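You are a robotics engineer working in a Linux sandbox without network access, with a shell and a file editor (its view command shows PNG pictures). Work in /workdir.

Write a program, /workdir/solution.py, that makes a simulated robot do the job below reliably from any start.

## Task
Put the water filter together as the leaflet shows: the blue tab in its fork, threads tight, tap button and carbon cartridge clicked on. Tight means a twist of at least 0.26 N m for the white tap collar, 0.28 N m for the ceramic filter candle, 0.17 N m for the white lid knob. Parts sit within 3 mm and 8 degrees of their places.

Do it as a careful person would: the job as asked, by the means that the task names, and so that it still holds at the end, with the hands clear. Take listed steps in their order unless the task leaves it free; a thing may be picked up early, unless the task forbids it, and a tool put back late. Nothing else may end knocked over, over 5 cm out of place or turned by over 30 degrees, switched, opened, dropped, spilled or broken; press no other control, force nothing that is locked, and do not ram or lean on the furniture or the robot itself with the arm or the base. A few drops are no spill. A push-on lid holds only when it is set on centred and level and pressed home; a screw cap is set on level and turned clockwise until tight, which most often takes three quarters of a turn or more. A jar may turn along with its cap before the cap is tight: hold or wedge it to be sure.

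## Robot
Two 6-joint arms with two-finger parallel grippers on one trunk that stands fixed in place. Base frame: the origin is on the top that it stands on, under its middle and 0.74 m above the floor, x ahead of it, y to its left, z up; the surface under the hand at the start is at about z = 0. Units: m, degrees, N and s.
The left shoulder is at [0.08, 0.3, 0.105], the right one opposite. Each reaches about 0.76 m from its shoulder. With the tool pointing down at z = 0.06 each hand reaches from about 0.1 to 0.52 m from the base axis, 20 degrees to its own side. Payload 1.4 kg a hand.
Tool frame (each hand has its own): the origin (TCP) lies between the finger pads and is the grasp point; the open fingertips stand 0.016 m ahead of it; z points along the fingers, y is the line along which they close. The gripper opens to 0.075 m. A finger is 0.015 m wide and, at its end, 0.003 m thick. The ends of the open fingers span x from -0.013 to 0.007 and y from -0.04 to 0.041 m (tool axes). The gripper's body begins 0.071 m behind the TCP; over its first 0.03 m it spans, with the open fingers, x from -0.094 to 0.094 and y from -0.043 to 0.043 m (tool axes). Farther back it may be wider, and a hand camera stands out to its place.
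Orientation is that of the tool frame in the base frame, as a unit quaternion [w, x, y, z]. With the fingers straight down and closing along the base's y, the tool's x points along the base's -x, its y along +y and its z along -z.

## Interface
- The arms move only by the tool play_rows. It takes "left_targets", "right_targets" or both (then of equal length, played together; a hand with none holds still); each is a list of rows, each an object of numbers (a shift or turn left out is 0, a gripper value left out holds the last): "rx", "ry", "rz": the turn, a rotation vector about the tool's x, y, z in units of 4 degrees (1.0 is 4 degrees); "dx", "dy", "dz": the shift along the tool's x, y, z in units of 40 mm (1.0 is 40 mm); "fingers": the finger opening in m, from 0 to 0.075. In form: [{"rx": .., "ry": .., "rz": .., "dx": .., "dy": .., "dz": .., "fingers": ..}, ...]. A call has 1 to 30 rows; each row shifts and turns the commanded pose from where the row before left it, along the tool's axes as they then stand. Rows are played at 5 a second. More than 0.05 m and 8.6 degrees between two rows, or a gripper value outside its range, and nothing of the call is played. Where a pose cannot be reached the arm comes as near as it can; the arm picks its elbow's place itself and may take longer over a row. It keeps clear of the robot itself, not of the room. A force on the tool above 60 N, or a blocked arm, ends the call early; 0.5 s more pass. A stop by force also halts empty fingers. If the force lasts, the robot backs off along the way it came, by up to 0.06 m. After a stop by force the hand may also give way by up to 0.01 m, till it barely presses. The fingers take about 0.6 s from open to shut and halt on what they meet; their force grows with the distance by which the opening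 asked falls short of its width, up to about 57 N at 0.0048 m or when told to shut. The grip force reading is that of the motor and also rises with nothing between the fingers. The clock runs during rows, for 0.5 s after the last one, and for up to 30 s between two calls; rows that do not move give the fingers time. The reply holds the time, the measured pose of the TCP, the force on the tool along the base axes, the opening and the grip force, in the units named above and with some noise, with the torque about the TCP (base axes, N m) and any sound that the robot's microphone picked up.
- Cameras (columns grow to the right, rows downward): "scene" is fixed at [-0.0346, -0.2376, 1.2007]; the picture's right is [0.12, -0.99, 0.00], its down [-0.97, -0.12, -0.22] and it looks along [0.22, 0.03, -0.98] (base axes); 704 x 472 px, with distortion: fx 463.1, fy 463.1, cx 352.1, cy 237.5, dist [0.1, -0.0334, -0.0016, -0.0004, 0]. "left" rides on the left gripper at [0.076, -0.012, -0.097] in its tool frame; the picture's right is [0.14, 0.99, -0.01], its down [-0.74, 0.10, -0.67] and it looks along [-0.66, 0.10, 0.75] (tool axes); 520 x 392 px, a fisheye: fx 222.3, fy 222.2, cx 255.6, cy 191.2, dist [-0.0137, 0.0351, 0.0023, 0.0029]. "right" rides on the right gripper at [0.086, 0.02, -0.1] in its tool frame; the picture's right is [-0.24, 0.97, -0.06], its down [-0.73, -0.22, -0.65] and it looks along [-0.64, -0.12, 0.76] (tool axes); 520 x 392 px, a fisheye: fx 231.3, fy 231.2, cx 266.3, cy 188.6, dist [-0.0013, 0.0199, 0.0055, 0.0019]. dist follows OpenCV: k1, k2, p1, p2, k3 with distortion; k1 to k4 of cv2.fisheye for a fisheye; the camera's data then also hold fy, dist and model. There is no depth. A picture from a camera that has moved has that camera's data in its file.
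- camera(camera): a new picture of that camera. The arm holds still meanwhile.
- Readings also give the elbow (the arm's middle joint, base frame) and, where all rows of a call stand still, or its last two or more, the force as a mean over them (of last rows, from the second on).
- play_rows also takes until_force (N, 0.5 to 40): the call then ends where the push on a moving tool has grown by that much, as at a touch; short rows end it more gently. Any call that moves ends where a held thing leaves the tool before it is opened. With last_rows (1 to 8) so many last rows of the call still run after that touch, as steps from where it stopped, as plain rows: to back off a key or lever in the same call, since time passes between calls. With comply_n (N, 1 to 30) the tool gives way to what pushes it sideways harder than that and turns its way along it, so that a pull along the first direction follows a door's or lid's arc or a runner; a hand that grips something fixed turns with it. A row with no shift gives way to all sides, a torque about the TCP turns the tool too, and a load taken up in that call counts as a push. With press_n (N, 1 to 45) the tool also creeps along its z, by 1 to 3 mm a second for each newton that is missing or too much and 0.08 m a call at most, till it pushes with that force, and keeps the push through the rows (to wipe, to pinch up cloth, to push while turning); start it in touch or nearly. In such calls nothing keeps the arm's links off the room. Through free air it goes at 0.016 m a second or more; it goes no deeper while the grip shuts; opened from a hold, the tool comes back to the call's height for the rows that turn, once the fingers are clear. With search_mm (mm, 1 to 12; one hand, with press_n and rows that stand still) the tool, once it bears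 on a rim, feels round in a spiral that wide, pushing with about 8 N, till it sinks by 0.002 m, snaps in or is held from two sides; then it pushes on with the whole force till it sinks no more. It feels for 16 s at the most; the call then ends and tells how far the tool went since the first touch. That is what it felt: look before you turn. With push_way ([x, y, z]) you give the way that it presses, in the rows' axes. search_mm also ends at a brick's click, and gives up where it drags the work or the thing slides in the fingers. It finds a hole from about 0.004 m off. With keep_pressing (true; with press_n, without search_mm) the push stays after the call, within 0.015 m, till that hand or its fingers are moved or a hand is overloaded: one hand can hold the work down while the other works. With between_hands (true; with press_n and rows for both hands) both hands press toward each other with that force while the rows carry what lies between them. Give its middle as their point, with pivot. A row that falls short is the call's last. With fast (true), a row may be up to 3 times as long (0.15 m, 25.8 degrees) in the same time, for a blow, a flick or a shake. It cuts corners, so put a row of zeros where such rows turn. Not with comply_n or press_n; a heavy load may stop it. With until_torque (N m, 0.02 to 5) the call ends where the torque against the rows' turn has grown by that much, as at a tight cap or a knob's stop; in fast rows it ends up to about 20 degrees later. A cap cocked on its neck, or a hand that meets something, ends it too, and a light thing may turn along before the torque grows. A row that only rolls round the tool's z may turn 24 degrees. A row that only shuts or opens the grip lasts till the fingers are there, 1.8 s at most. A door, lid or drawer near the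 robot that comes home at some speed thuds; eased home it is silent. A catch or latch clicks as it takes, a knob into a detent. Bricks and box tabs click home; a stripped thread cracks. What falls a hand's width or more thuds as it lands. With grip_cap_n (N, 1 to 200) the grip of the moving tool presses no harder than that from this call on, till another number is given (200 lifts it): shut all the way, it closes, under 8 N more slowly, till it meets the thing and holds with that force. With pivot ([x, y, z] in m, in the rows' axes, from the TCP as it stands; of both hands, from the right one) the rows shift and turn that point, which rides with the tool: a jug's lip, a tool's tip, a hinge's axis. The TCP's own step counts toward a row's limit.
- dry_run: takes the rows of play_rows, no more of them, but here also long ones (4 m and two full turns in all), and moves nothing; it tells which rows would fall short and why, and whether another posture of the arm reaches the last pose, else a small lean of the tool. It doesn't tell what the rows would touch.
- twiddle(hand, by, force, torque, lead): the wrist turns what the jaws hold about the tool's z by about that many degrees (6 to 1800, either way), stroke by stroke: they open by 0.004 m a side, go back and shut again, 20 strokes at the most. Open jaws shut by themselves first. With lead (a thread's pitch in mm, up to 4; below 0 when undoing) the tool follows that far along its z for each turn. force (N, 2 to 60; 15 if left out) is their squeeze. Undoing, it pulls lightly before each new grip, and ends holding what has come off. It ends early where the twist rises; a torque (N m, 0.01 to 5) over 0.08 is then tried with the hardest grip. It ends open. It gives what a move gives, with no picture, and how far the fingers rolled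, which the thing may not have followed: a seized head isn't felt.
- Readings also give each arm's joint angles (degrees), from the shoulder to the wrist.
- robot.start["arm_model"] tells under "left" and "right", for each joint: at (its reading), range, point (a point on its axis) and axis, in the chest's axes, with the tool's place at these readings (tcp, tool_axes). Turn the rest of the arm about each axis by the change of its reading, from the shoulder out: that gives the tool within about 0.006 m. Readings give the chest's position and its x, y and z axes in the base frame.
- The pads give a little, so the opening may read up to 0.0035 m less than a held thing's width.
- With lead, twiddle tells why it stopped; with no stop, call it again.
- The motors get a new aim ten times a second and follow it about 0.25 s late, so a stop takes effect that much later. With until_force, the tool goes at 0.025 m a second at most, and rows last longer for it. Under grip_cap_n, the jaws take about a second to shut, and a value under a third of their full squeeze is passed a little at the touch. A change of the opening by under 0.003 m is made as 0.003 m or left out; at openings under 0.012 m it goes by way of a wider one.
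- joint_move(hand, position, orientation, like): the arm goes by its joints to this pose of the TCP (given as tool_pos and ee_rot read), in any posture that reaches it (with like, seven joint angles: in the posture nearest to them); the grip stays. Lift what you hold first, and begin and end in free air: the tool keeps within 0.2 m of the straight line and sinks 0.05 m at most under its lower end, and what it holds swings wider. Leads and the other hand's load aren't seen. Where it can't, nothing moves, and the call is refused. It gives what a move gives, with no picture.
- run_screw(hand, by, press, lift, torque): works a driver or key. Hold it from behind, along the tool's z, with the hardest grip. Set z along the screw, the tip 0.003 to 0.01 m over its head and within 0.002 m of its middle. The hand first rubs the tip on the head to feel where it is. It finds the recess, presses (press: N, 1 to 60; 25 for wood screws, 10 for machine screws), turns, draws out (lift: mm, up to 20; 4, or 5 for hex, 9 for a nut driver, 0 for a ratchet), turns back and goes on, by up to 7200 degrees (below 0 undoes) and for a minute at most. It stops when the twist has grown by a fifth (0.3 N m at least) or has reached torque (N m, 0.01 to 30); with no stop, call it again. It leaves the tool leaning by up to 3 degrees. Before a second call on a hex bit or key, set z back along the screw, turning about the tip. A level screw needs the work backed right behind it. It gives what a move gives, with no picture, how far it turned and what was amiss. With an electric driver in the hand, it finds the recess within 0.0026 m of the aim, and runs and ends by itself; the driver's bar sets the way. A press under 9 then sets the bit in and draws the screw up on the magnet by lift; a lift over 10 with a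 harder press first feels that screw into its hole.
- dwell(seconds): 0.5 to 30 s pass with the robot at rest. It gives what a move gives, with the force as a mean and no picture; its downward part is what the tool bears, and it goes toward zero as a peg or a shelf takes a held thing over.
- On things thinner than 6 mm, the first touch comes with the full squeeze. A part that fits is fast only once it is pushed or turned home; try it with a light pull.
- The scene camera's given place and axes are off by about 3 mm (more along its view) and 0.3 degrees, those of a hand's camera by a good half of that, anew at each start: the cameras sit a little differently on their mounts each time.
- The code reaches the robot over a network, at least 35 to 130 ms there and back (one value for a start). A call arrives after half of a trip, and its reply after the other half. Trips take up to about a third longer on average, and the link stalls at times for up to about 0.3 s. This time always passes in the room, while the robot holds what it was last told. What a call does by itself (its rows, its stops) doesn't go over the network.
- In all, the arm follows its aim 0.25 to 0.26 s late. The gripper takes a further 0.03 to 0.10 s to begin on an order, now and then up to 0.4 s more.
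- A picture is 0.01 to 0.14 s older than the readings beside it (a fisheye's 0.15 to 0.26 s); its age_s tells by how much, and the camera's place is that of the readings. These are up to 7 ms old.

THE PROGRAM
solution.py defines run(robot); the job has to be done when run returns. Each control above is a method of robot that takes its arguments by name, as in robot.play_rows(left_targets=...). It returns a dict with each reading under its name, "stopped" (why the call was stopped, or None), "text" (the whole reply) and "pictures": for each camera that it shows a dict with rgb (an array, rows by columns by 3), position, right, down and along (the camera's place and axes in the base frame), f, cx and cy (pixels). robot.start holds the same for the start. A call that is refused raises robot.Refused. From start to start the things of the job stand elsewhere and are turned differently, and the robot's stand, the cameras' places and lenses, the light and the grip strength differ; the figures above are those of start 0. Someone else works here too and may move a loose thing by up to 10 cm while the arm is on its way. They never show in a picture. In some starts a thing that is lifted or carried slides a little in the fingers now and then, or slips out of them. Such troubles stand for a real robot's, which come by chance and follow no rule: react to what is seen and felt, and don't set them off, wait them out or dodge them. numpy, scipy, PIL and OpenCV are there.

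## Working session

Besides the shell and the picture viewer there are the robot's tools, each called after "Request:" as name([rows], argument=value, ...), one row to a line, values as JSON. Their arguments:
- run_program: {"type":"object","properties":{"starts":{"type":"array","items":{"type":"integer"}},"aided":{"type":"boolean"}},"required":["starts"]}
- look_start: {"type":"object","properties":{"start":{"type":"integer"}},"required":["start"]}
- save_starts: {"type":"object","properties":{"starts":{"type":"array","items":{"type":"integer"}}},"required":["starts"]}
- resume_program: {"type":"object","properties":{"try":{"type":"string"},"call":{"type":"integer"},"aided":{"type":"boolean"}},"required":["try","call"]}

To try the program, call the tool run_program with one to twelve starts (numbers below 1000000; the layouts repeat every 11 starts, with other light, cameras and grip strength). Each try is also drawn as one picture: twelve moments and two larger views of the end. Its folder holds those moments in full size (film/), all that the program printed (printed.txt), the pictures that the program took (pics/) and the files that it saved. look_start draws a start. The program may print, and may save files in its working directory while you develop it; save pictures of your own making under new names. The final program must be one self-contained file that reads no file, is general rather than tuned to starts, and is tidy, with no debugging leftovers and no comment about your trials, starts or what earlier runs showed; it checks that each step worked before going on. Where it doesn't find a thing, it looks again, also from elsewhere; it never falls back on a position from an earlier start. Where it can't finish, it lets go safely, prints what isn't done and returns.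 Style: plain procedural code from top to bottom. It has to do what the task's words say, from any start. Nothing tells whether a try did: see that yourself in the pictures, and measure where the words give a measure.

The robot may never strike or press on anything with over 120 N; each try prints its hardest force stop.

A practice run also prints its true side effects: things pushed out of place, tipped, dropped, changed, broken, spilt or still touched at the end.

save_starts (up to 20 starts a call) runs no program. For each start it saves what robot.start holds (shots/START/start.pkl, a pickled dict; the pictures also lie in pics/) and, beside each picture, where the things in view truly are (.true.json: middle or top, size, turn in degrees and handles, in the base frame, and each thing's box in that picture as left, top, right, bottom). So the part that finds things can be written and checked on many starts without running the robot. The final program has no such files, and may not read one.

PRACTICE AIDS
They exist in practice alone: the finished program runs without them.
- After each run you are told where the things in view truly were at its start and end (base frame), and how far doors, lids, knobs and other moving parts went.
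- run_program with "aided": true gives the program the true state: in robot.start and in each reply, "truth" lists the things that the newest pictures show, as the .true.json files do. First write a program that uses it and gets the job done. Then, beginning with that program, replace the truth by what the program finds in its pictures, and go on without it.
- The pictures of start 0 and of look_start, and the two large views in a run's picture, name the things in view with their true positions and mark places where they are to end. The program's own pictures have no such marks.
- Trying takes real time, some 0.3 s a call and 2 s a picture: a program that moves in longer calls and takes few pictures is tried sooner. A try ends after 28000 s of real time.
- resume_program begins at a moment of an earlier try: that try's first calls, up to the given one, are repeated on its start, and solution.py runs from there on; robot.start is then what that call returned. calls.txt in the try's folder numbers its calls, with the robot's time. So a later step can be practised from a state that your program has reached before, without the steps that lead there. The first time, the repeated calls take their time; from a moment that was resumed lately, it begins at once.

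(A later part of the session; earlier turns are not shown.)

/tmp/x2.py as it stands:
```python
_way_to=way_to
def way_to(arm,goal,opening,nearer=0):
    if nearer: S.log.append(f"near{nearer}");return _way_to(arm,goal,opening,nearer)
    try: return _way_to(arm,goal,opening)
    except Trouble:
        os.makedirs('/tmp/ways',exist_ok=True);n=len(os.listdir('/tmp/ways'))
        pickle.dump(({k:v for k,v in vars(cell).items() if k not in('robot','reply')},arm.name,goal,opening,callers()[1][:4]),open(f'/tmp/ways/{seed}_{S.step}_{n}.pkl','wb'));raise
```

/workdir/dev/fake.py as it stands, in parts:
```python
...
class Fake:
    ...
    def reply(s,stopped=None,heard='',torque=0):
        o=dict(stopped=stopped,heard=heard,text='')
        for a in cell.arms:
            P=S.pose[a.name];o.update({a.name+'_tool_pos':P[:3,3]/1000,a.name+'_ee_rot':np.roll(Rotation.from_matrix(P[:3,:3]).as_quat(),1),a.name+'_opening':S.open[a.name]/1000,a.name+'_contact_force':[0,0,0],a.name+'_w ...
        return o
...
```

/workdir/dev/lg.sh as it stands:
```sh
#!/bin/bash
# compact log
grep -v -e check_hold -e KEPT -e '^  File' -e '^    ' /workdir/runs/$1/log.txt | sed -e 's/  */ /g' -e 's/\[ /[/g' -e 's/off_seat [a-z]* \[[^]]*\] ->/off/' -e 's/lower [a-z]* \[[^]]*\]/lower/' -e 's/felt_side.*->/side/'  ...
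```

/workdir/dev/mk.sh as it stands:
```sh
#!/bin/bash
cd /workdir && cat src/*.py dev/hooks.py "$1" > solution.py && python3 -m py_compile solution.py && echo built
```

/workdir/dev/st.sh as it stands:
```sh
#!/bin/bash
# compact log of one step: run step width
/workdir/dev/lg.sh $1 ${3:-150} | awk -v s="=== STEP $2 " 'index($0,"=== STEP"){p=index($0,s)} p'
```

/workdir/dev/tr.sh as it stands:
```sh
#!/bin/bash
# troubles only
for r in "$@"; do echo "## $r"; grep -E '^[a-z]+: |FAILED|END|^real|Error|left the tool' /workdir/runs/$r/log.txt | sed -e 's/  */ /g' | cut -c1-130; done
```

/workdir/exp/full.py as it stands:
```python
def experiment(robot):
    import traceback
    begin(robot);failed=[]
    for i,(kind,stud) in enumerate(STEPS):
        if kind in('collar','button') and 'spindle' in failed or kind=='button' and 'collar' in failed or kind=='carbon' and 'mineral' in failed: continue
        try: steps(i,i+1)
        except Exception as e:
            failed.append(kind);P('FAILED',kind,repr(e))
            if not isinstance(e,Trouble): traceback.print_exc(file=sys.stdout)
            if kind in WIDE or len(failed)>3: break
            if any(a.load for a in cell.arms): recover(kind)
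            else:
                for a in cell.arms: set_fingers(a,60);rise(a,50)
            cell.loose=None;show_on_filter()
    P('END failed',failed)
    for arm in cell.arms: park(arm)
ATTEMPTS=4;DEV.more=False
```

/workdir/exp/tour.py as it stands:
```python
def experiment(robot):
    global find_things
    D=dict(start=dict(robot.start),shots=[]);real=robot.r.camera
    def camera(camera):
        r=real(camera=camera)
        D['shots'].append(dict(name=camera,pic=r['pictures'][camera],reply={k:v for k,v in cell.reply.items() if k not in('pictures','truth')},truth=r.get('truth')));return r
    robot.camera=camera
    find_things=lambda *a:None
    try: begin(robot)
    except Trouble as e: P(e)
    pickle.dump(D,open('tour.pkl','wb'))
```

```bash
cd /workdir && sed -i "s/o=dict(stopped=stopped,heard=heard,text='')/o=dict(stopped=stopped,heard=heard,text='',time_s=0)/" dev/fake.py; rm -f /tmp/ways/*; (python3 dev/fake.py "[146,179,110,168,111,112]" "exec(open('/tmp/x2.py').read())" > /tmp/f1.txt 2>&1 &  python3 dev/fake.py "[114,115,116,117,118,119]" "exec(open('/tmp/x2.py').read())" > /tmp/f2.txt 2>&1; wait); cat /tmp/f1.txt /tmp/f2.txt | cut -c1-300; dev/mk.sh exp/full.py
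```

```text
146 L53 ok 71s seal: the seal slip; fell [479. 262.] 0; moved collar[162. 510.]; collar: the collar slip; fell [208. 306.] 90 | collar:bear/twist/screw:wrist:other=-13 collar:screw/fasten:wrist:other=-13 washer:lower/peck/put_in/place:hand:base=-2
179 L53 ok 48s moved carbon[167. 583.]; carbon: the carbon slip; fell [377. 539.] 90; deck: the deck slip; fell [476.  -7.] 0 | washer:lower/peck/put_in/place:hand:base=-2
110 L54 ok 46s mineral: the mineral slip; fell [481. 225.] 0; moved washer[ 94. 646.]; sleeve: the sleeve slip; fell [300. -32.] 90 | washer:lower/peck/put_in/place:hand:base=-1
168 L53 ok 43s candle: the candle slip; fell [267. 127.] 0 | washer:lower/peck/put_in/place:hand:base=-1
111 L45 ok 57s candle: the candle slip; fell [244. -64.] 90; moved sleeve[550.  35.] | 
112 L28 ok 63s mineral: the mineral slip; fell [ 379. -140.] 0; moved deck[503. 479.] | washer:lower/peck/put_in/place:hand:base=-1
114 L35 ok 48s moved seal[261. -51.]; carbon: the carbon slip; fell [436. 150.] 90; candle: the candle slip; fell [ 249. -179.] 0 | washer:lower/peck/put_in/place:hand:base=-1 sleeve:rise/take/fetch:load:feet=-7
115 L18 ok 36s moved washer[ 474. -194.]; tank: the tank slip; fell [508. 417.] 0 | 
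116 L38 ok 32s candle: the candle slip; fell [296. -21.] 0 | washer:lower/peck/put_in/place:hand:base=-1
117 L36 FAILED 86s collar: the collar slip; fell [364.  53.] 180; sleeve: the sleeve slip; fell [553.  35.] 90; drag[553.  35.] l90 False; sleeve: the sleeve lay where no hand could grip it | washer:lower/peck/put_in/place:hand:base=-2
118 L30 ok 38s lid: the lid slip; fell [580. 460.] 0 | washer:lower/peck/put_in/place:hand:base=-1
119 L44 ok 31s sleeve: the sleeve slip; fell [373. -77.] 0; moved sleeve[354. -85.] | washer:lower/peck/put_in/place:hand:base=-2
built
```

Request:
run_program(starts=[61,62,64,65,66,67,68,69,70,60], aided=true)

```text
start 61: the program ran to its end; ended at 1993 s after 1098 calls; force stops 0; side effects: none; picture: runs/075_start61/film.png
truly, at the start (base frame, m): filter base middle [0.341, -0.016, 0.061], turned -78.0 degrees; red tap seal middle [0.172, -0.004, 0.001], turned -61.0 degrees; tap spindle middle [0.271, 0.136, 0.028], turned -157.0 degrees; mineral stone cartridge middle [0.338, 0.214, 0.018], turned -98.0 degrees; candle deck middle [0.508, 0.499, 0.021], turned -87.0 degrees; black rubber washer middle [0.202, 0.152, 0.001], turned -155.0 degrees; blue mesh sleeve middle [0.308, 0.333, 0.032], turned -130.0 degrees; black rubber washer middle [0.263, -0.179, 0.001], turned 176.0 degrees; blue mesh sleeve middle [0.369, -0.424, 0.032], turned 19.0 degrees; black rubber washer middle [0.207, -0.149, 0.001], turned -65.0 degrees; blue mesh sleeve middle [0.205, -0.398, 0.032], turned 137.0 degrees; clear upper tank middle [0.486, 0.231, 0.055], turned 175.0 degrees; blue filter lid middle [0.454, -0.236, 0.022], turned -30.0 degrees; white tap collar middle [0.354, 0.283, 0.009], turned -110.0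 degrees; blue tap button middle [0.152, 0.076, 0.008], turned -144.0 degrees; black carbon cartridge middle [0.146, 0.404, 0.013], turned -171.0 degrees
truly, at the end (base frame, m): filter base middle [0.342, -0.009, 0.061], turned -84.0 degrees; red tap seal middle [0.247, -0.013, 0.073], turned -87.0 degrees; tap spindle middle [0.247, -0.013, 0.081], turned 178.0 degrees; mineral stone cartridge middle [0.366, 0.0, 0.063], turned -63.0 degrees; candle deck middle [0.366, -0.01, 0.13], turned -84.0 degrees; blue mesh sleeve middle [0.361, 0.045, 0.161], turned -178.0 degrees; blue mesh sleeve middle [0.331, -0.025, 0.161], turned -86.0 degrees; clear upper tank middle [0.365, 0.002, 0.177], turned 130.0 degrees; blue filter lid middle [0.364, 0.003, 0.249], turned -2.0 degrees; white tap collar middle [0.247, -0.013, 0.085], turned -131.0 degrees; blue tap button middle [0.247, -0.012, 0.11], turned -179.0 degrees; black carbon cartridge middle [0.366, 0.0, 0.088], turned 154.0 degrees; white lid knob middle [0.364, 0.003, 0.275], turned -107.0 degrees; white switch module middle [0.209, -0.581, 0.017], turned -76.0 degrees; white switch module middle [0.22, -0.455, 0.017], turned -86.0 degrees; white switch module middle [0.3, -0.595, 0.017], turned -96.0 degrees

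start 62: the program ran to its end; ended at 2096 s after 1205 calls; force stops 0; side effects: none; picture: runs/075_start62/film.png
truly, at the start (base frame, m): filter base middle [0.366, 0.205, 0.061], turned -110.0 degrees; red tap seal middle [0.138, 0.043, 0.0], turned -23.0 degrees; tap spindle middle [0.492, 0.26, 0.028], turned 59.0 degrees; mineral stone cartridge middle [0.135, 0.426, 0.017], turned -68.0 degrees; candle deck middle [0.456, -0.036, 0.02], turned -99.0 degrees; black rubber washer middle [0.228, 0.446, 0.0], turned 98.0 degrees; blue mesh sleeve middle [0.394, 0.592, 0.032], turned 59.0 degrees; black rubber washer middle [0.457, -0.215, 0.0], turned 81.0 degrees; blue mesh sleeve middle [0.267, -0.164, 0.032], turned -127.0 degrees; black rubber washer middle [0.336, 0.021, 0.0], turned -161.0 degrees; blue mesh sleeve middle [0.189, -0.253, 0.032], turned -16.0 degrees; clear upper tank middle [0.491, 0.39, 0.055], turned -95.0 degrees; blue filter lid middle [0.689, 0.572, 0.021], turned -67.0 degrees; white tap collar middle [0.308, 0.3, 0.008], turned -58.0 degrees; blue tap button middle [0.167, 0.339, 0.007], turned 124.0 degrees; black carbon cartridge middle [0.259, 0.62, 0.012], turned -8.0 degrees
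truly, at the end (base frame, m): filter base middle [0.367, 0.205, 0.061], turned -111.0 degrees; red tap seal middle [0.28, 0.246, 0.072], turned 31.0 degrees; candle deck middle [0.389, 0.192, 0.13], turned -112.0 degrees; blue mesh sleeve middle [0.411, 0.243, 0.161], turned -26.0 degrees; blue mesh sleeve middle [0.351, 0.197, 0.161], turned 43.0 degrees; clear upper tank middle [0.395, 0.203, 0.177], turned -124.0 degrees; blue filter lid middle [0.395, 0.202, 0.25], turned -122.0 degrees; white tap collar middle [0.308, 0.3, 0.008], turned -58.0 degrees; blue tap button middle [0.167, 0.339, 0.007], turned 124.0 degrees; white lid knob middle [0.395, 0.202, 0.275], turned 72.0 degrees; white switch module middle [0.266, -0.436, 0.015], turned -107.0 degrees; spindle block middle [0.299, 0.422, 0.008], turned -135.0 degrees; white switch module middle [0.231, -0.375, 0.015], turned -38.0 degrees; red switch module middle [0.357, -0.43, 0.015], turned -54.0 degrees; narrow cover plate middle [0.372, -0.688, 0.015], turned -95.0 degrees; white switch module middle [0.343, -0.359, 0.015], turned -53.0 degrees

start 64: the program ran to its end; ended at 2532 s after 1449 calls; force stops 0; side effects: none; picture: runs/075_start64/film.png
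truly, at the start (base frame, m): filter base middle [0.312, 0.231, 0.054], turned -95.0 degrees; red tap seal middle [0.505, 0.275, -0.005], turned 63.0 degrees; tap spindle middle [0.514, 0.3, 0.021], turned -86.0 degrees; mineral stone cartridge middle [0.254, 0.499, 0.011], turned 105.0 degrees; candle deck middle [0.44, -0.009, 0.014], turned -83.0 degrees; black rubber washer middle [0.133, 0.077, -0.005], turned 144.0 degrees; blue mesh sleeve middle [0.001, 0.432, 0.026], turned 17.0 degrees; black rubber washer middle [0.089, -0.144, -0.005], turned -133.0 degrees; blue mesh sleeve middle [0.267, -0.111, 0.026], turned 35.0 degrees; black rubber washer middle [0.154, -0.041, -0.005], turned 17.0 degrees; blue mesh sleeve middle [0.575, -0.154, 0.026], turned -46.0 degrees; clear upper tank middle [0.413, 0.429, 0.048], turned -100.0 degrees; blue filter lid middle [0.515, 0.69, 0.015], turned -47.0 degrees; white tap collar middle [0.18, 0.519, 0.002], turned 179.0 degrees; blue tap button middle [0.263, 0.378, 0.001], turned -179.0 degrees; black carbon cartridge middle [0.158, 0.627, 0.006], turned -75.0 degrees
truly, at the end (base frame, m): filter base middle [0.311, 0.233, 0.054], turned -96.0 degrees; red tap seal middle [0.218, 0.25, 0.066], turned -12.0 degrees; tap spindle middle [0.514, 0.3, 0.021], turned -86.0 degrees; candle deck middle [0.335, 0.227, 0.123], turned -97.0 degrees; blue mesh sleeve middle [0.372, 0.212, 0.154], turned -180.0 degrees; blue mesh sleeve middle [0.343, 0.282, 0.154], turned 73.0 degrees; blue mesh sleeve middle [0.297, 0.222, 0.154], turned 7.0 degrees; clear upper tank middle [0.337, 0.239, 0.17], turned -121.0 degrees; blue filter lid middle [0.338, 0.239, 0.242], turned -100.0 degrees; white tap collar middle [0.18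, 0.519, 0.002], turned 179.0 degrees; blue tap button middle [0.263, 0.378, 0.001], turned -179.0 degrees; ceramic filter candle middle [0.297, 0.221, 0.171], turned -152.0 degrees; white lid knob middle [0.338, 0.239, 0.267], turned -115.0 degrees; spindle block middle [0.186, 0.387, 0.002], turned -99.0 degrees; white switch module middle [0.297, -0.342, 0.01], turned -90.0 degrees; red switch module middle [0.375, -0.393, 0.01], turned -102.0 degrees

start 65: the program ran to its end; ended at 2177 s after 1212 calls; force stops 0; side effects: none; picture: runs/075_start65/film.png
truly, at the start (base frame, m): filter base middle [0.336, 0.236, 0.058], turned -80.0 degrees; red tap seal middle [0.481, 0.26, -0.001], turned -37.0 degrees; tap spindle middle [0.328, -0.095, 0.025], turned 177.0 degrees; mineral stone cartridge middle [0.345, 0.61, 0.016], turned 162.0 degrees; candle deck middle [0.482, 0.0, 0.018], turned -86.0 degrees; black rubber washer middle [0.043, 0.608, -0.001], turned 9.0 degrees; blue mesh sleeve middle [0.146, 0.378, 0.029], turned -166.0 degrees; black rubber washer middle [0.145, -0.049, -0.001], turned -22.0 degrees; blue mesh sleeve middle [0.154, 0.009, 0.029], turned -14.0 degrees; black rubber washer middle [0.263, 0.123, -0.001], turned -101.0 degrees; blue mesh sleeve middle [0.143, 0.485, 0.029], turned 6.0 degrees; clear upper tank middle [0.445, 0.497, 0.052], turned -75.0 degrees; blue filter lid middle [0.607, 0.69, 0.019], turned -10.0 degrees; white tap collar middle [0.278, 0.482, 0.006], turned 30.0 degrees; blue tap button middle [0.229, 0.779, 0.005], turned 9.0 degrees; black carbon cartridge middle [0.483, 0.358, 0.011], turned 175.0 degrees
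truly, at the end (base frame, m): filter base middle [0.336, 0.237, 0.058], turned -83.0 degrees; candle deck middle [0.361, 0.236, 0.125], turned -84.0 degrees; blue mesh sleeve middle [0.326, 0.222, 0.155], turned -113.0 degrees; blue mesh sleeve middle [0.356, 0.29, 0.155], turned -115.0 degrees; clear upper tank middle [0.36, 0.247, 0.17], turned -115.0 degrees; blue filter lid middle [0.361, 0.248, 0.241], turned -70.0 degrees; white tap collar middle [0.243, 0.233, 0.081], turned -105.0 degrees; blue tap button middle [0.242, 0.234, 0.104], turned -85.0 degrees; ceramic filter candle middle [0.325, 0.222, 0.171], turned 40.0 degrees; white lid knob middle [0.361, 0.248, 0.266], turned -95.0 degrees; white switch module middle [0.209, -0.345, 0.013], turned -139.0 degrees; white switch module middle [0.376, -0.337, 0.013], turned -55.0 degrees; red switch module middle [0.43, -0.381, 0.013], turned -107.0 degrees; narrow cover plate middle [0.476, -0.612, 0.014], turned -86.0 degrees; white switch module middle [0.265, -0.265, 0.013], turned -59.0 degrees; plate rest middle [0.517, -0.609, 0.003], turned -86.0 degrees

start 66: the program ran to its end; ended at 2052 s after 1145 calls; force stops 1, the hardest at 60 N; side effects: none; picture: runs/075_start66/film.png
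truly, at the start (base frame, m): filter base middle [0.398, -0.194, 0.064], turned -82.0 degrees; red tap seal middle [0.329, -0.494, 0.002], turned -167.0 degrees; tap spindle middle [0.161, 0.115, 0.03], turned 110.0 degrees; mineral stone cartridge middle [0.317, 0.211, 0.02], turned -126.0 degrees; candle deck middle [0.486, -0.393, 0.022], turned -86.0 degrees; black rubber washer middle [0.283, -0.512, 0.002], turned -174.0 degrees; blue mesh sleeve middle [0.151, -0.019, 0.034], turned -142.0 degrees; black rubber washer middle [0.081, -0.131, 0.002], turned 48.0 degrees; blue mesh sleeve middle [0.116, -0.574, 0.034], turned -171.0 degrees; black rubber washer middle [0.034, 0.11, 0.002], turned 176.0 degrees; blue mesh sleeve middle [0.418, -0.643, 0.034], turned -134.0 degrees; clear upper tank middle [0.469, 0.047, 0.058], turned 0.0 degrees; blue filter lid middle [0.427, 0.297, 0.023], turned 59.0 degrees; white tap collar middle [0.213, -0.066, 0.01], turned -69.0 degrees; blue tap button middle [0.363, -0.07, 0.009], turned -110.0 degrees; black carbon cartridge middle [0.29, 0.137, 0.015], turned 42.0 degrees
truly, at the end (base frame, m): filter base middle [0.385, -0.196, 0.064], turned -86.0 degrees; mineral stone cartridge middle [0.409, -0.186, 0.066], turned -152.0 degrees; candle deck middle [0.411, -0.198, 0.136], turned -86.0 degrees; blue mesh sleeve middle [0.452, -0.205, 0.167], turned 172.0 degrees; blue mesh sleeve middle [0.374, -0.211, 0.167], turned -93.0 degrees; blue mesh sleeve middle [0.408, -0.141, 0.167], turned -112.0 degrees; clear upper tank middle [0.411, -0.186, 0.184], turned -33.0 degrees; blue filter lid middle [0.412, -0.186, 0.258], turned -105.0 degrees; white tap collar middle [0.286, -0.196, 0.089], turned 68.0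 degrees; blue tap button middle [0.286, -0.196, 0.113], turned -104.0 degrees; black carbon cartridge middle [0.409, -0.186, 0.092], turned -3.0 degrees; ceramic filter candle middle [0.407, -0.141, 0.184], turned 60.0 degrees; ceramic filter candle middle [0.451, -0.206, 0.184], turned 67.0 degrees; ceramic filter candle middle [0.373, -0.211, 0.184], turned 74.0 degrees; white lid knob middle [0.412, -0.186, 0.284], turned -143.0 degrees; white switch module middle [0.305, -0.681, 0.018], turned -67.0 degrees

start 67: the program ran to its end; ended at 1804 s after 1004 calls; force stops 0; side effects: none; picture: runs/075_start67/film.png
truly, at the start (base frame, m): filter base middle [0.375, -0.085, 0.055], turned -92.0 degrees; red tap seal middle [0.402, -0.522, -0.007], turned -153.0 degrees; tap spindle middle [0.152, 0.049, 0.021], turned 112.0 degrees; mineral stone cartridge middle [0.315, 0.079, 0.011], turned -59.0 degrees; candle deck middle [0.494, 0.333, 0.013], turned -74.0 degrees; black rubber washer middle [0.318, -0.426, -0.007], turned -156.0 degrees; blue mesh sleeve middle [0.539, 0.001, 0.025], turned -160.0 degrees; black rubber washer middle [0.121, 0.121, -0.007], turned 76.0 degrees; blue mesh sleeve middle [0.228, -0.465, 0.025], turned 158.0 degrees; black rubber washer middle [0.189, -0.243, -0.007], turned 2.0 degrees; blue mesh sleeve middle [0.496, -0.498, 0.025], turned 3.0 degrees; clear upper tank middle [0.477, 0.133, 0.049], turned -70.0 degrees; blue filter lid middle [0.481, -0.332, 0.014], turned -141.0 degrees; white tap collar middle [0.118, 0.215, 0.001], turned 51.0 degrees; blue tap button middle [0.26, 0.262, 0.0], turned -105.0 degrees; black carbon cartridge middle [0.263, 0.35, 0.005], turned 139.0 degrees
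truly, at the end (base frame, m): filter base middle [0.374, -0.084, 0.055], turned -93.0 degrees; candle deck middle [0.399, -0.089, 0.126], turned -94.0 degrees; black rubber washer middle [0.437, -0.103, 0.126], turned -100.0 degrees; black rubber washer middle [0.403, -0.033, 0.126], turned 32.0 degrees; black rubber washer middle [0.36, -0.097, 0.126], turned -71.0 degrees; clear upper tank middle [0.401, -0.077, 0.175], turned -82.0 degrees; blue filter lid middle [0.401, -0.076, 0.249], turned -119.0 degrees; white tap collar middle [0.276, -0.071, 0.079], turned -58.0 degrees; blue tap button middle [0.276, -0.071, 0.104], turned -178.0 degrees; ceramic filter candle middle [0.403, -0.032, 0.175], turned -63.0 degrees; ceramic filter candle middle [0.36, -0.097, 0.175], turned -119.0 degrees; ceramic filter candle middle [0.438, -0.103, 0.175], turned -28.0 degrees; white lid knob middle [0.401, -0.076, 0.275], turned -85.0 degrees; white switch module middle [0.257, -0.586, 0.009], turned -54.0 degrees; white switch module middle [0.314, -0.638, 0.009], turned -92.0 degrees; white switch module middle [0.255, -0.707, 0.009], turned -107.0 degrees

start 68: the program ran to its end; ended at 2037 s after 1145 calls; force stops 0; side effects: none; picture: runs/075_start68/film.png
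truly, at the start (base frame, m): filter base middle [0.363, 0.059, 0.055], turned -97.0 degrees; red tap seal middle [0.322, -0.067, -0.001], turned -79.0 degrees; tap spindle middle [0.164, 0.047, 0.024], turned 4.0 degrees; mineral stone cartridge middle [0.503, 0.117, 0.015], turned -28.0 degrees; candle deck middle [0.465, -0.134, 0.017], turned -71.0 degrees; black rubber washer middle [0.287, -0.167, -0.001], turned 15.0 degrees; blue mesh sleeve middle [0.109, 0.188, 0.028], turned 135.0 degrees; black rubber washer middle [0.173, -0.008, -0.001], turned -139.0 degrees; blue mesh sleeve middle [0.278, -0.311, 0.028], turned 27.0 degrees; black rubber washer middle [0.255, -0.23, -0.001], turned -100.0 degrees; blue mesh sleeve middle [0.101, -0.067, 0.028], turned 83.0 degrees; clear upper tank middle [0.425, 0.285, 0.049], turned -77.0 degrees; blue filter lid middle [0.645, 0.426, 0.018], turned -172.0 degrees; white tap collar middle [0.092, 0.417, 0.006], turned 143.0 degrees; blue tap button middle [0.23, 0.219, 0.005], turned -95.0 degrees; black carbon cartridge middle [0.389, 0.541, 0.01], turned -3.0 degrees
truly, at the end (base frame, m): filter base middle [0.358, 0.063, 0.055], turned -104.0 degrees; candle deck middle [0.38, 0.053, 0.119], turned -105.0 degrees; blue mesh sleeve middle [0.344, 0.054, 0.148], turned 61.0 degrees; blue mesh sleeve middle [0.394, 0.102, 0.148], turned 62.0 degrees; clear upper tank middle [0.383, 0.064, 0.162], turned -106.0 degrees; blue filter lid middle [0.384, 0.065, 0.229], turned 132.0 degrees; white tap collar middle [0.274, 0.091, 0.077], turned -53.0 degrees; blue tap button middle [0.275, 0.091, 0.099], turned -90.0 degrees; ceramic filter candle middle [0.343, 0.054, 0.163], turned 56.0 degrees; white lid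 knob middle [0.384, 0.065, 0.253], turned -115.0 degrees; white switch module middle [0.223, -0.516, 0.014], turned -92.0 degrees; white switch module middle [0.308, -0.535, 0.014], turned -136.0 degrees; white switch module middle [0.224, -0.432, 0.014], turned -58.0 degrees; red switch module middle [0.375, -0.546, 0.014], turned -145.0 degrees; white switch module middle [0.334, -0.419, 0.014], turned -113.0 degrees; amber pilot light middle [0.406, -0.44, 0.013], turned -91.0 degrees

start 69: the program ran to its end; ended at 2260 s after 1271 calls; force stops 0; side effects: none; picture: runs/075_start69/film.png
truly, at the start (base frame, m): filter base middle [0.414, -0.049, 0.06], turned -75.0 degrees; tap spindle middle [0.463, -0.379, 0.028], turned 150.0 degrees; mineral stone cartridge middle [0.149, 0.201, 0.018], turned -159.0 degrees; candle deck middle [0.583, 0.403, 0.02], turned -77.0 degrees; black rubber washer middle [0.337, 0.147, 0.001], turned 64.0 degrees; blue mesh sleeve middle [0.384, 0.47, 0.032], turned 106.0 degrees; black rubber washer middle [0.132, -0.417, 0.001], turned 30.0 degrees; blue mesh sleeve middle [0.331, 0.42, 0.032], turned 93.0 degrees; black rubber washer middle [0.308, -0.311, 0.001], turned 119.0 degrees; blue mesh sleeve middle [0.092, -0.127, 0.032], turned -43.0 degrees; clear upper tank middle [0.473, 0.207, 0.054], turned -116.0 degrees; blue filter lid middle [0.447, -0.239, 0.021], turned 84.0 degrees; white tap collar middle [0.253, 0.299, 0.008], turned -9.0 degrees; blue tap button middle [0.156, 0.35, 0.007], turned -50.0 degrees; black carbon cartridge middle [0.391, 0.362, 0.013], turned -98.0 degrees; ceramic filter candle middle [0.332, -0.173, 0.017], turned -96.0 degrees
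truly, at the end (base frame, m): filter base middle [0.416, -0.05, 0.06], turned -74.0 degrees; candle deck middle [0.441, -0.047, 0.128], turned -75.0 degrees; blue mesh sleeve middle [0.408, -0.067, 0.159], turned 48.0 degrees; blue mesh sleeve middle [0.427, 0.006, 0.159], turned 23.0 degrees; clear upper tank middle [0.438, -0.034, 0.174], turned -141.0 degrees; blue filter lid middle [0.438, -0.034, 0.246], turned 92.0 degrees; white tap collar middle [0.324, -0.069, 0.083], turned 1.0 degrees; blue tap button middle [0.324, -0.069, 0.107], turned -114.0 degrees; white lid knob middle [0.438, -0.034, 0.271], turned 89.0 degrees; white switch module middle [0.268, -0.509, 0.016], turned -57.0 degrees; white switch module middle [0.153, -0.512, 0.016], turned -64.0 degrees; white switch module middle [0.252, -0.623, 0.016], turned -77.0 degrees; amber pilot light middle [0.337, -0.494, 0.015], turned -79.0 degrees; white switch module middle [0.145, -0.635, 0.016], turned -84.0 degrees; red switch module middle [0.316, -0.65, 0.016], turned -68.0 degrees; green fuse cap middle [0.374, -0.545, 0.013], turned 103.0 degrees

start 70: the program ran to its end; ended at 2040 s after 1143 calls; force stops 0; side effects: none; picture: runs/075_start70/film.png
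truly, at the start (base frame, m): filter base middle [0.347, 0.131, 0.055], turned -91.0 degrees; red tap seal middle [0.23, 0.504, -0.004], turned 157.0 degrees; tap spindle middle [0.261, 0.635, 0.023], turned -12.0 degrees; mineral stone cartridge middle [0.386, 0.461, 0.013], turned 180.0 degrees; candle deck middle [0.445, -0.06, 0.015], turned -18.0 degrees; black rubber washer middle [0.121, -0.127, -0.004], turned -165.0 degrees; blue mesh sleeve middle [0.159, 0.54, 0.027], turned 58.0 degrees; black rubber washer middle [0.188, 0.046, -0.004], turned 137.0 degrees; blue mesh sleeve middle [0.239, -0.233, 0.027], turned -94.0 degrees; black rubber washer middle [0.352, -0.317, -0.004], turned -153.0 degrees; blue mesh sleeve middle [0.628, -0.153, 0.027], turned -40.0 degrees; clear upper tank middle [0.484, 0.375, 0.049], turned -87.0 degrees; blue filter lid middle [0.441, 0.624, 0.016], turned -83.0 degrees; white tap collar middle [0.361, 0.4, 0.003], turned 71.0 degrees; blue tap button middle [0.232, 0.315, 0.002], turned 1.0 degrees; black carbon cartridge middle [0.343, 0.344, 0.008], turned 21.0 degrees
truly, at the end (base frame, m): filter base middle [0.347, 0.131, 0.055], turned -93.0 degrees; candle deck middle [0.371, 0.126, 0.124], turned -94.0 degrees; blue mesh sleeve middle [0.376, 0.181, 0.154], turned -45.0 degrees; blue mesh sleeve middle [0.334, 0.119, 0.154], turned 6.0 degrees; clear upper tank middle [0.373, 0.137, 0.17], turned -131.0 degrees; blue filter lid middle [0.374, 0.137, 0.241], turned -154.0 degrees; white tap collar middle [0.253, 0.143, 0.079], turned 135.0 degrees; blue tap button middle [0.253, 0.143, 0.103], turned -102.0 degrees; ceramic filter candle middle [0.375, 0.181, 0.171], turned -40.0 degrees; white lid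 knob middle [0.374, 0.137, 0.267], turned -102.0 degrees; white switch module middle [0.19, -0.449, 0.011], turned -47.0 degrees; white switch module middle [0.321, -0.463, 0.011], turned -61.0 degrees; spindle block middle [0.254, 0.384, 0.003], turned -78.0 degrees; white switch module middle [0.361, -0.41, 0.011], turned -62.0 degrees; red switch module middle [0.417, -0.487, 0.011], turned -99.0 degrees; white switch module middle [0.288, -0.329, 0.011], turned -37.0 degrees

start 60: the program ran to its end; ended at 2030 s after 1091 calls; force stops 1, the hardest at 60 N; side effects: none; picture: runs/075_start60/film.png
truly, at the start (base frame, m): filter base middle [0.354, 0.237, 0.049], turned -97.0 degrees; red tap seal middle [0.479, -0.211, -0.006], turned -123.0 degrees; tap spindle middle [0.309, -0.053, 0.019], turned 138.0 degrees; mineral stone cartridge middle [0.149, 0.233, 0.01], turned -113.0 degrees; candle deck middle [0.622, 0.634, 0.012], turned -89.0 degrees; black rubber washer middle [0.265, 0.102, -0.006], turned -126.0 degrees; blue mesh sleeve middle [0.175, 0.336, 0.023], turned 33.0 degrees; black rubber washer middle [0.06, 0.1, -0.006], turned -149.0 degrees; blue mesh sleeve middle [0.338, -0.107, 0.023], turned -107.0 degrees; black rubber washer middle [0.163, 0.151, -0.006], turned 130.0 degrees; blue mesh sleeve middle [0.267, 0.481, 0.023], turned 176.0 degrees; clear upper tank middle [0.559, 0.359, 0.043], turned -90.0 degrees; blue filter lid middle [0.469, -0.062, 0.013], turned 23.0 degrees; white tap collar middle [0.106, 0.527, 0.001], turned -155.0 degrees; blue tap button middle [0.269, 0.558, 0.0], turned -17.0 degrees; black carbon cartridge middle [0.402, 0.625, 0.005], turned -156.0 degrees
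truly, at the end (base frame, m): filter base middle [0.353, 0.252, 0.049], turned -114.0 degrees; candle deck middle [0.372, 0.24, 0.112], turned -115.0 degrees; blue mesh sleeve middle [0.337, 0.245, 0.14], turned -46.0 degrees; clear upper tank middle [0.377, 0.25, 0.155], turned -105.0 degrees; blue filter lid middle [0.377, 0.251, 0.221], turned 15.0 degrees; white tap collar middle [0.275, 0.293, 0.071], turned -77.0 degrees; blue tap button middle [0.275, 0.293, 0.093], turned -92.0 degrees; ceramic filter candle middle [0.337, 0.246, 0.155], turned -51.0 degrees; white lid knob middle [0.377, 0.251, 0.244], turned 48.0 degrees; white switch module middle [0.241, -0.385, 0.011], turned -80.0 degrees; red switch module middle [0.353, -0.446, 0.011], turned -85.0 degrees; white switch module middle [0.306, -0.401, 0.011], turned -134.0 degrees; spindle block middle [0.327, 0.419, 0.001], turned -121.0 degrees; narrow cover plate middle [0.352, -0.677, 0.009], turned -97.0 degrees; white switch module middle [0.251, -0.326, 0.011], turned -58.0 degrees; plate rest middle [0.394, -0.682, -0.002], turned -97.0 degrees
```

```bash
cd /workdir; dev/tr.sh $(ls runs | grep ^075) | cut -c1-110
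```

```text
## 075_start60
[1089|2026] END failed []
real 4559 MB 345 cpu 419 {'play_rows': [378, 1151, 1133], 'dry_run': [99, 70, 0], 'camera': [231, 146, 0], 'pl
## 075_start61
[344|540] >> stopped in row 3 (left hand): the held thing left the tool; the commanded pose is now the measure
mineral: the mineral slipped out of the fingers
[1096|1987] END failed []
real 4468 MB 347 cpu 397 {'play_rows': [389, 1068, 1150], 'dry_run': [123, 77, 0], 'camera': [228, 134, 0], 'p
## 075_start62
spindle: the spindle is not where it was seen
spindle: the spindle is not where it was seen
spindle: the spindle is not where it was seen
spindle: the spindle is not where it was seen
[482|679] FAILED spindle Trouble('the spindle could not be fitted')
[1203|2091] END failed ['spindle']
real 4578 MB 362 cpu 431 {'play_rows': [433, 1143, 1382], 'dry_run': [190, 112, 0], 'camera': [280, 177, 0], '
## 075_start64
seal: the seal did not sit well
spindle: the spindle lay where no hand could grip it
spindle: the spindle lay where no hand could grip it
spindle: no spindle is to be seen
spindle: the spindle is not where it was seen
[423|711] FAILED spindle Trouble('the spindle could not be fitted')
[499|816] >> stopped in row 1 (left hand): the held thing left the tool; the commanded pose is now the measure
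deck: the deck slipped out of the fingers
washer: the washer does not show in the fingers
candle: the fingers missed the candle
[1447|2528] END failed ['spindle']
real 4749 MB 377 cpu 605 {'play_rows': [510, 1155, 1659], 'dry_run': [218, 163, 0], 'camera': [334, 189, 0], '
## 075_start65
seal: the seal is not where it was seen
[559|883] >> stopped in row 3 (left hand): the held thing left the tool; the commanded pose is now the measure
washer: the washer slipped out of the fingers
[1210|2172] END failed []
real 4714 MB 357 cpu 425 {'play_rows': [422, 1149, 1267], 'dry_run': [145, 91, 0], 'camera': [258, 163, 0], 'p
## 075_start66
seal: the seal did not sit well
seal: the seal did not sit well
[1143|2047] END failed []
real 4829 MB 342 cpu 363 {'play_rows': [379, 1038, 1066], 'dry_run': [115, 68, 0], 'camera': [243, 148, 0], 'p
## 075_start67
[1002|1798] END failed []
real 4196 MB 350 cpu 366 {'play_rows': [352, 988, 1020], 'dry_run': [105, 66, 0], 'camera': [217, 132, 0], 'pl
## 075_start68
[1143|2032] END failed []
real 4292 MB 345 cpu 401 {'play_rows': [374, 970, 1086], 'dry_run': [115, 68, 0], 'camera': [252, 145, 0], 'pl
## 075_start69
mineral: the mineral is not where it was seen
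carbon: the carbon is not where it was seen
[1269|2254] END failed []
real 4744 MB 368 cpu 417 {'play_rows': [447, 1214, 1391], 'dry_run': [168, 96, 0], 'camera': [279, 177, 0], 'p
## 075_start70
[419|660] >> stopped in row 3 (left hand): the held thing left the tool; the commanded pose is now the measure
deck: the deck slipped out of the fingers
[560|850] >> stopped in row 3 (left hand): the held thing left the tool; the commanded pose is now the measure
washer: the washer slipped out of the fingers
[1141|2035] END failed []
real 4389 MB 361 cpu 382 {'play_rows': [405, 1070, 1215], 'dry_run': [145, 78, 0], 'camera': [248, 148, 0], 'p
```

```bash
cd /workdir && dev/st.sh 075_start62 1 200 | grep -v '^\S* examine view spindle ' | cut -c1-170 | head -24; python3 dev/fv.py 075_start62 $(dev/st.sh 075_start62 1 | grep -m1 'examine' | sed 's/\[\([0-9]*\).*/\1/' | awk '{print $1,$1}'); cat dev/fv.py
```

```text
[165|248] === STEP 1 ('spindle', 0)
[165|248] next_carry spindle [280.2 245.6 51.4] -> (spindle[273. -435. -0.] plan(right w0 t44 40>-180 sFalse m17) None)
[182|269] calibrate right -> None base est [392.4 203.5 -0.1] -110.7 size 0.968 true [366. 205. 61.] tilt 0 yaw -110.0 [-0.002, 0.124]
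[185|274] examine view spindle[273. -435. -0.] [273.4 -435. -0.1] 15 -> fit(0.23 v0.9 l83)
spindle: the spindle is not where it was seen
[270|371] survey -> view missing []
[270|371] next_carry spindle [279.9 245.9 51.4] -> (spindle[258. -301. -0.] plan(right w0 t44 50>-180 sFalse m29) None)
[275|386] examine view spindle[258. -301. -0.] [258.1 -300.7 -0.1] 15 -> fit(0.17 v2.6 l83)
spindle: the spindle is not where it was seen
[360|484] survey -> view missing []
[360|484] next_carry spindle [279.9 245.9 51.4] -> (spindle[237. -371. -0.] plan(right w0 t44 40>-180 sFalse m28) None)
[365|499] examine view spindle[237. -371. -0.] [237.4 -371.4 -0.1] 15 -> fit(0.20 v2.0 l83)
spindle: the spindle is not where it was seen
[450|597] survey -> view missing ['spindle']
[455|611] look_at [276. -448. -0.1] -> view
[458|618] look_at [236.9 -461.4 -0.1] -> view
[461|623] look_at [176. -468. -0.1] -> view
[464|636] look_at [240. -372. -0.1] -> view
[467|640] look_at [238.5 -364.8 -0.1] -> view
[467|640] examine view spindle[239. -364. -0.] [172. -388. -0.1] 11 -> fit(0.10 v3.7 l83)
[467|640] examine view spindle[239. -364. -0.] [260. -312. -0.1] 11 -> fit(0.24 v1.3 l83)
[470|648] look_at [140. -364. -0.1] -> view
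[470|648] examine view spindle[239. -364. -0.] [140. -364. -0.1] 11 -> fit(0.20 v2.9 l83)
[470|648] examine view spindle[239. -364. -0.] [132. -404. -0.1] 11 -> fit(0.19 v2.5 l83)
# contact sheet of fit overlays by call range: run c0 c1 [run c0 c1 ...]
import sys,pickle,cv2,numpy as np
from types import SimpleNamespace
ims=[];a=sys.argv[1:]
for r,c0,c1 in zip(a[::3],a[1::3],a[2::3]):
    F=pickle.load(open(f'/workdir/runs/{r}/fits.pkl','rb'))
    for i,f in enumerate(F):
        if int(c0)<=f['call']<=int(c1):
            W=cv2.imread(f'/workdir/runs/{r}/fits{i//20:02d}.jpg');k=i%20;ims.append(W[k//5*300:k//5*300+300,k%5*300:k%5*300+300])
ims=ims[:25];n=min(len(ims),5)
W=np.zeros((300*((len(ims)+4)//5),300*n,3),np.uint8)
for i,im in enumerate(ims): W[i//5*300:i//5*300+300,i%5*300:i%5*300+300]=im
cv2.imwrite('/tmp/v.jpg',W)
```

View /tmp/v.jpg

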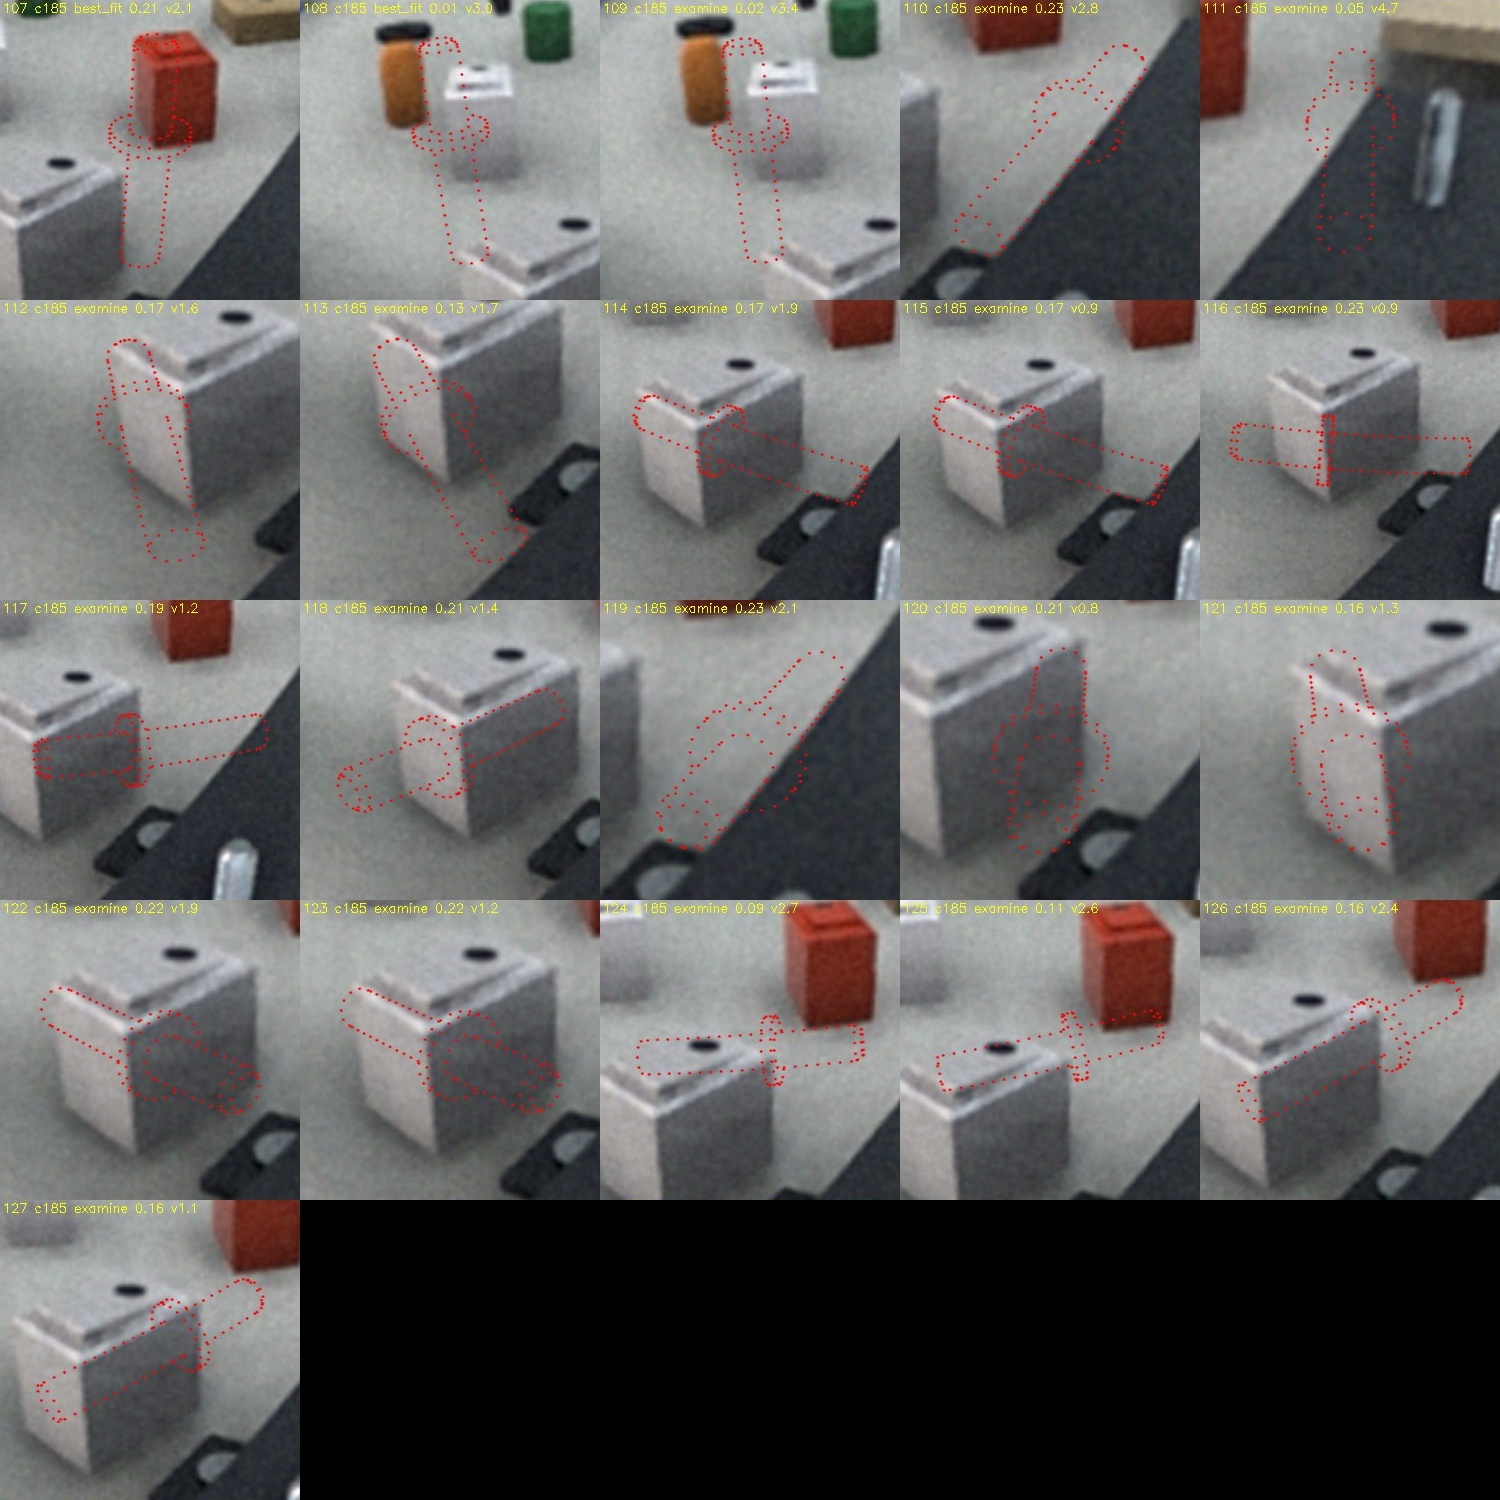

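```bash
cd /workdir && cat dev/tour.py | cut -c1-330; cat dev/tsur.py | cut -c1-300; dev/st.sh 075_start64 1 200 | grep -vE '^\S* (examine view spindle|look_at)' | cut -c1-190 | head -24; ls -d runs/06* | tr '\n' ' '
```

```text
# offline harness for the tour data
exec(open('/workdir/dev/det.py').read().split("\nif __name__")[0])
import time
np.set_printoptions(precision=2,suppress=True,linewidth=200)
TOURS=[45,28,53,35,18,42,54,38,36,30,44,59]
def tour_views(n,keep=range(8)):
    D=pickle.load(open(f'/workdir/runs/068_start{n}/tour.pkl','rb'));R=SimpleNamespace(start=D['start']);set_up(R)
    views=[overview(prepare(D['start']['pictures']['scene']))]
    for i,s in enumerate(D['shots']):
        note(s['reply']);R.camera=lambda camera:{'pictures':{camera:s['pic']}}
        views.append(scene_view() if s['name']=='scene' else overview(snap(cell.arms[s['name']=='right'])))
    return views
def sheet(I,w=390,h=294,n=4):
    I=[cv2.resize(i,(w,h),interpolation=cv2.INTER_AREA) for i in I];I+=[I[0]*0]*(-len(I)%n)
    cv2.imwrite('/tmp/v.jpg',np.vstack([np.hstack(I[k:k+n]) for k in range(0,len(I),n)])[:,:,::-1])
def all_truth(n):
    D=pickle.load(open(f'/workdir/runs/068_start{n}/tour.pkl','rb'));L=[]
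    for s in D['shots']:
        for t in s['truth'] or []:
            if not any(u['name']==t['name'] and norm(np.subtract(u['centre'],t['centre']))<0.015 for u in L): L.append(t)
    s,T=truths(L);z0=T[0][1][2,3]
    T=[(k,shift(z=-z0)@q) for k,q in T];old=getattr(cell,'size',None);cell.size=s
    T=[(k,resting(k,q[:3,3],0,90) if k=='candle' else q) for k,q in T];cell.size=old
    for t in pickle.load(open(f'/workdir/dev/cells/cell{n%11}.pkl','rb'))['things']:
        if sum(k==t.kind for k,q in T)<MARKS[t.kind][0] and all(norm(place_of(k,q)[:2]-place_of(t.kind,t.pose)[:2])>25 for k,q in T if k==t.kind): T.append((t.kind,t.pose))
    if n%11==6: T.append(('knob',shift(142,293)@grow(s)))
    return s,T
# whole first survey on the recorded tours
exec(open('/workdir/dev/tour.py').read())
exec('def draw'+open('/workdir/dev/map.py').read().split('def draw')[1])
_c=candidates
def candidates(views,kind,*a):
    o=_c(views,kind,*a)
    if len(views)>1:
        for sc,col,pose in o:
            p=place_of(kind,pose);d,k,q=min(((norm(p[:2]-place_of(k,q)[:2]),k,q) for k,q in T),key=lambda x:x[0])
            if apart(kind,pose): R.append(dict(n=n,kind=kind,score=sc,colour=float(col),pose=pose,true=k==kind and d<20,near=k if d<40 else '',d=d))
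    return o
if __name__=='__main__':
  for n in map(int,sys.argv[1:]):
    t0=time.time();V=tour_views(n,range(7));s,T=all_truth(n);R=[];DBG=[]
    T=[(k,resting(k,q[:3,3],0,90) if k=='candle' and lean(q)<45 else q) for k,q in T if not setattr(cell,'size',s)];cell.size=None
    find_things(V[1],V[2:]);E=[]
    for t in cell.things: E.append((min(norm(place_of(t.kind,t.pose)[:2]-place_of(k,q)[:2]) for k,q in T+[(t.kind,np.eye(4))] if k==t.kind),t.kind))
    print(n,f'{time.time()-t0:.0f}s size {cell.size/s:.3f} missing',[k for k in MARKS if missing(k)],'med %.0f'%np.median([e for e,k in E]),*[f'{k}{e:.0f}' for e,k in sorted(E)[-3:]],flush=True)
    pickle.dump(R,open(f'/tmp/tdet{n}.pkl','wb'));cv2.imwrite(f'/tmp/map{n}.png',draw());pickle.dump((cell.errors,cell.doubt,cell.things,cell.size),open(f'/tmp/sur{n}.pkl','wb'))
[222|326] === STEP 1 ('spindle', 0)
[222|326] next_carry spindle [217.6 246.4 46.3] -> (spindle[564. 361. -5.] None None)
[222|326] best_drag spindle[564. 361. -5.] -> None
[222|326] drag spindle[564. 361. -5.] -> None [(([514., 300., 21.]), 0, -86.0, [-0.008, 0.051])]
spindle: the spindle lay where no hand could grip it
[231|340] survey -> view missing ['spindle']
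[275|459] search spindle view -> None [('spindle[578. 342. -0.]', 83)] true [(([514., 300., 21.]), 0, -86.0, [-0.008, 0.051])]
[275|459] next_carry spindle [217.6 246.4 46.3] -> (spindle[578. 342. -0.] None None)
[275|459] best_drag spindle[578. 342. -0.] -> None
[275|459] drag spindle[578. 342. -0.] -> None [(([514., 300., 21.]), 0, -86.0, [-0.008, 0.051])]
spindle: the spindle lay where no hand could grip it
[285|480] survey -> view missing ['spindle']
[333|601] search spindle view -> None [] true [(([514., 300., 21.]), 0, -86.0, [-0.008, 0.051])]
spindle: no spindle is to be seen
[418|697] survey -> view missing []
[418|697] next_carry spindle [217.6 246.4 46.3] -> (spindle[511. 302. -5.] plan(left w0 t40 60>30 sFalse m22) None)
spindle: the spindle is not where it was seen
[423|711] FAILED spindle Trouble('the spindle could not be fitted')
runs/060_start1 runs/060_start3 runs/060_start6 runs/060_start8 runs/061_start1 runs/061_start3 runs/061_start6 runs/061_start8 runs/062_start1 runs/062_start3 runs/062_start6 runs/062_start8 runs/063_start1 runs/063_start3 runs/063_start6 runs/063_start8 runs/064_start16 runs/064_start18 runs/064_start20 runs/064_start21 runs/067_start18 runs/067_start28 runs/067_start30 runs/067_start35 runs/067_start36 runs/067_start38 runs/067_start44 runs/067_start45 runs/067_start46 runs/067_start53 runs/067_start54 runs/067_start59 runs/068_start18 runs/068_start28 runs/068_start30 runs/068_start35 runs/068_start36 runs/068_start38 runs/068_start42 runs/068_start44 runs/068_start45 runs/068_start53 runs/068_start54 runs/068_start59 runs/069_start18 runs/069_start20 runs/069_start21 runs/069_start45 
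```

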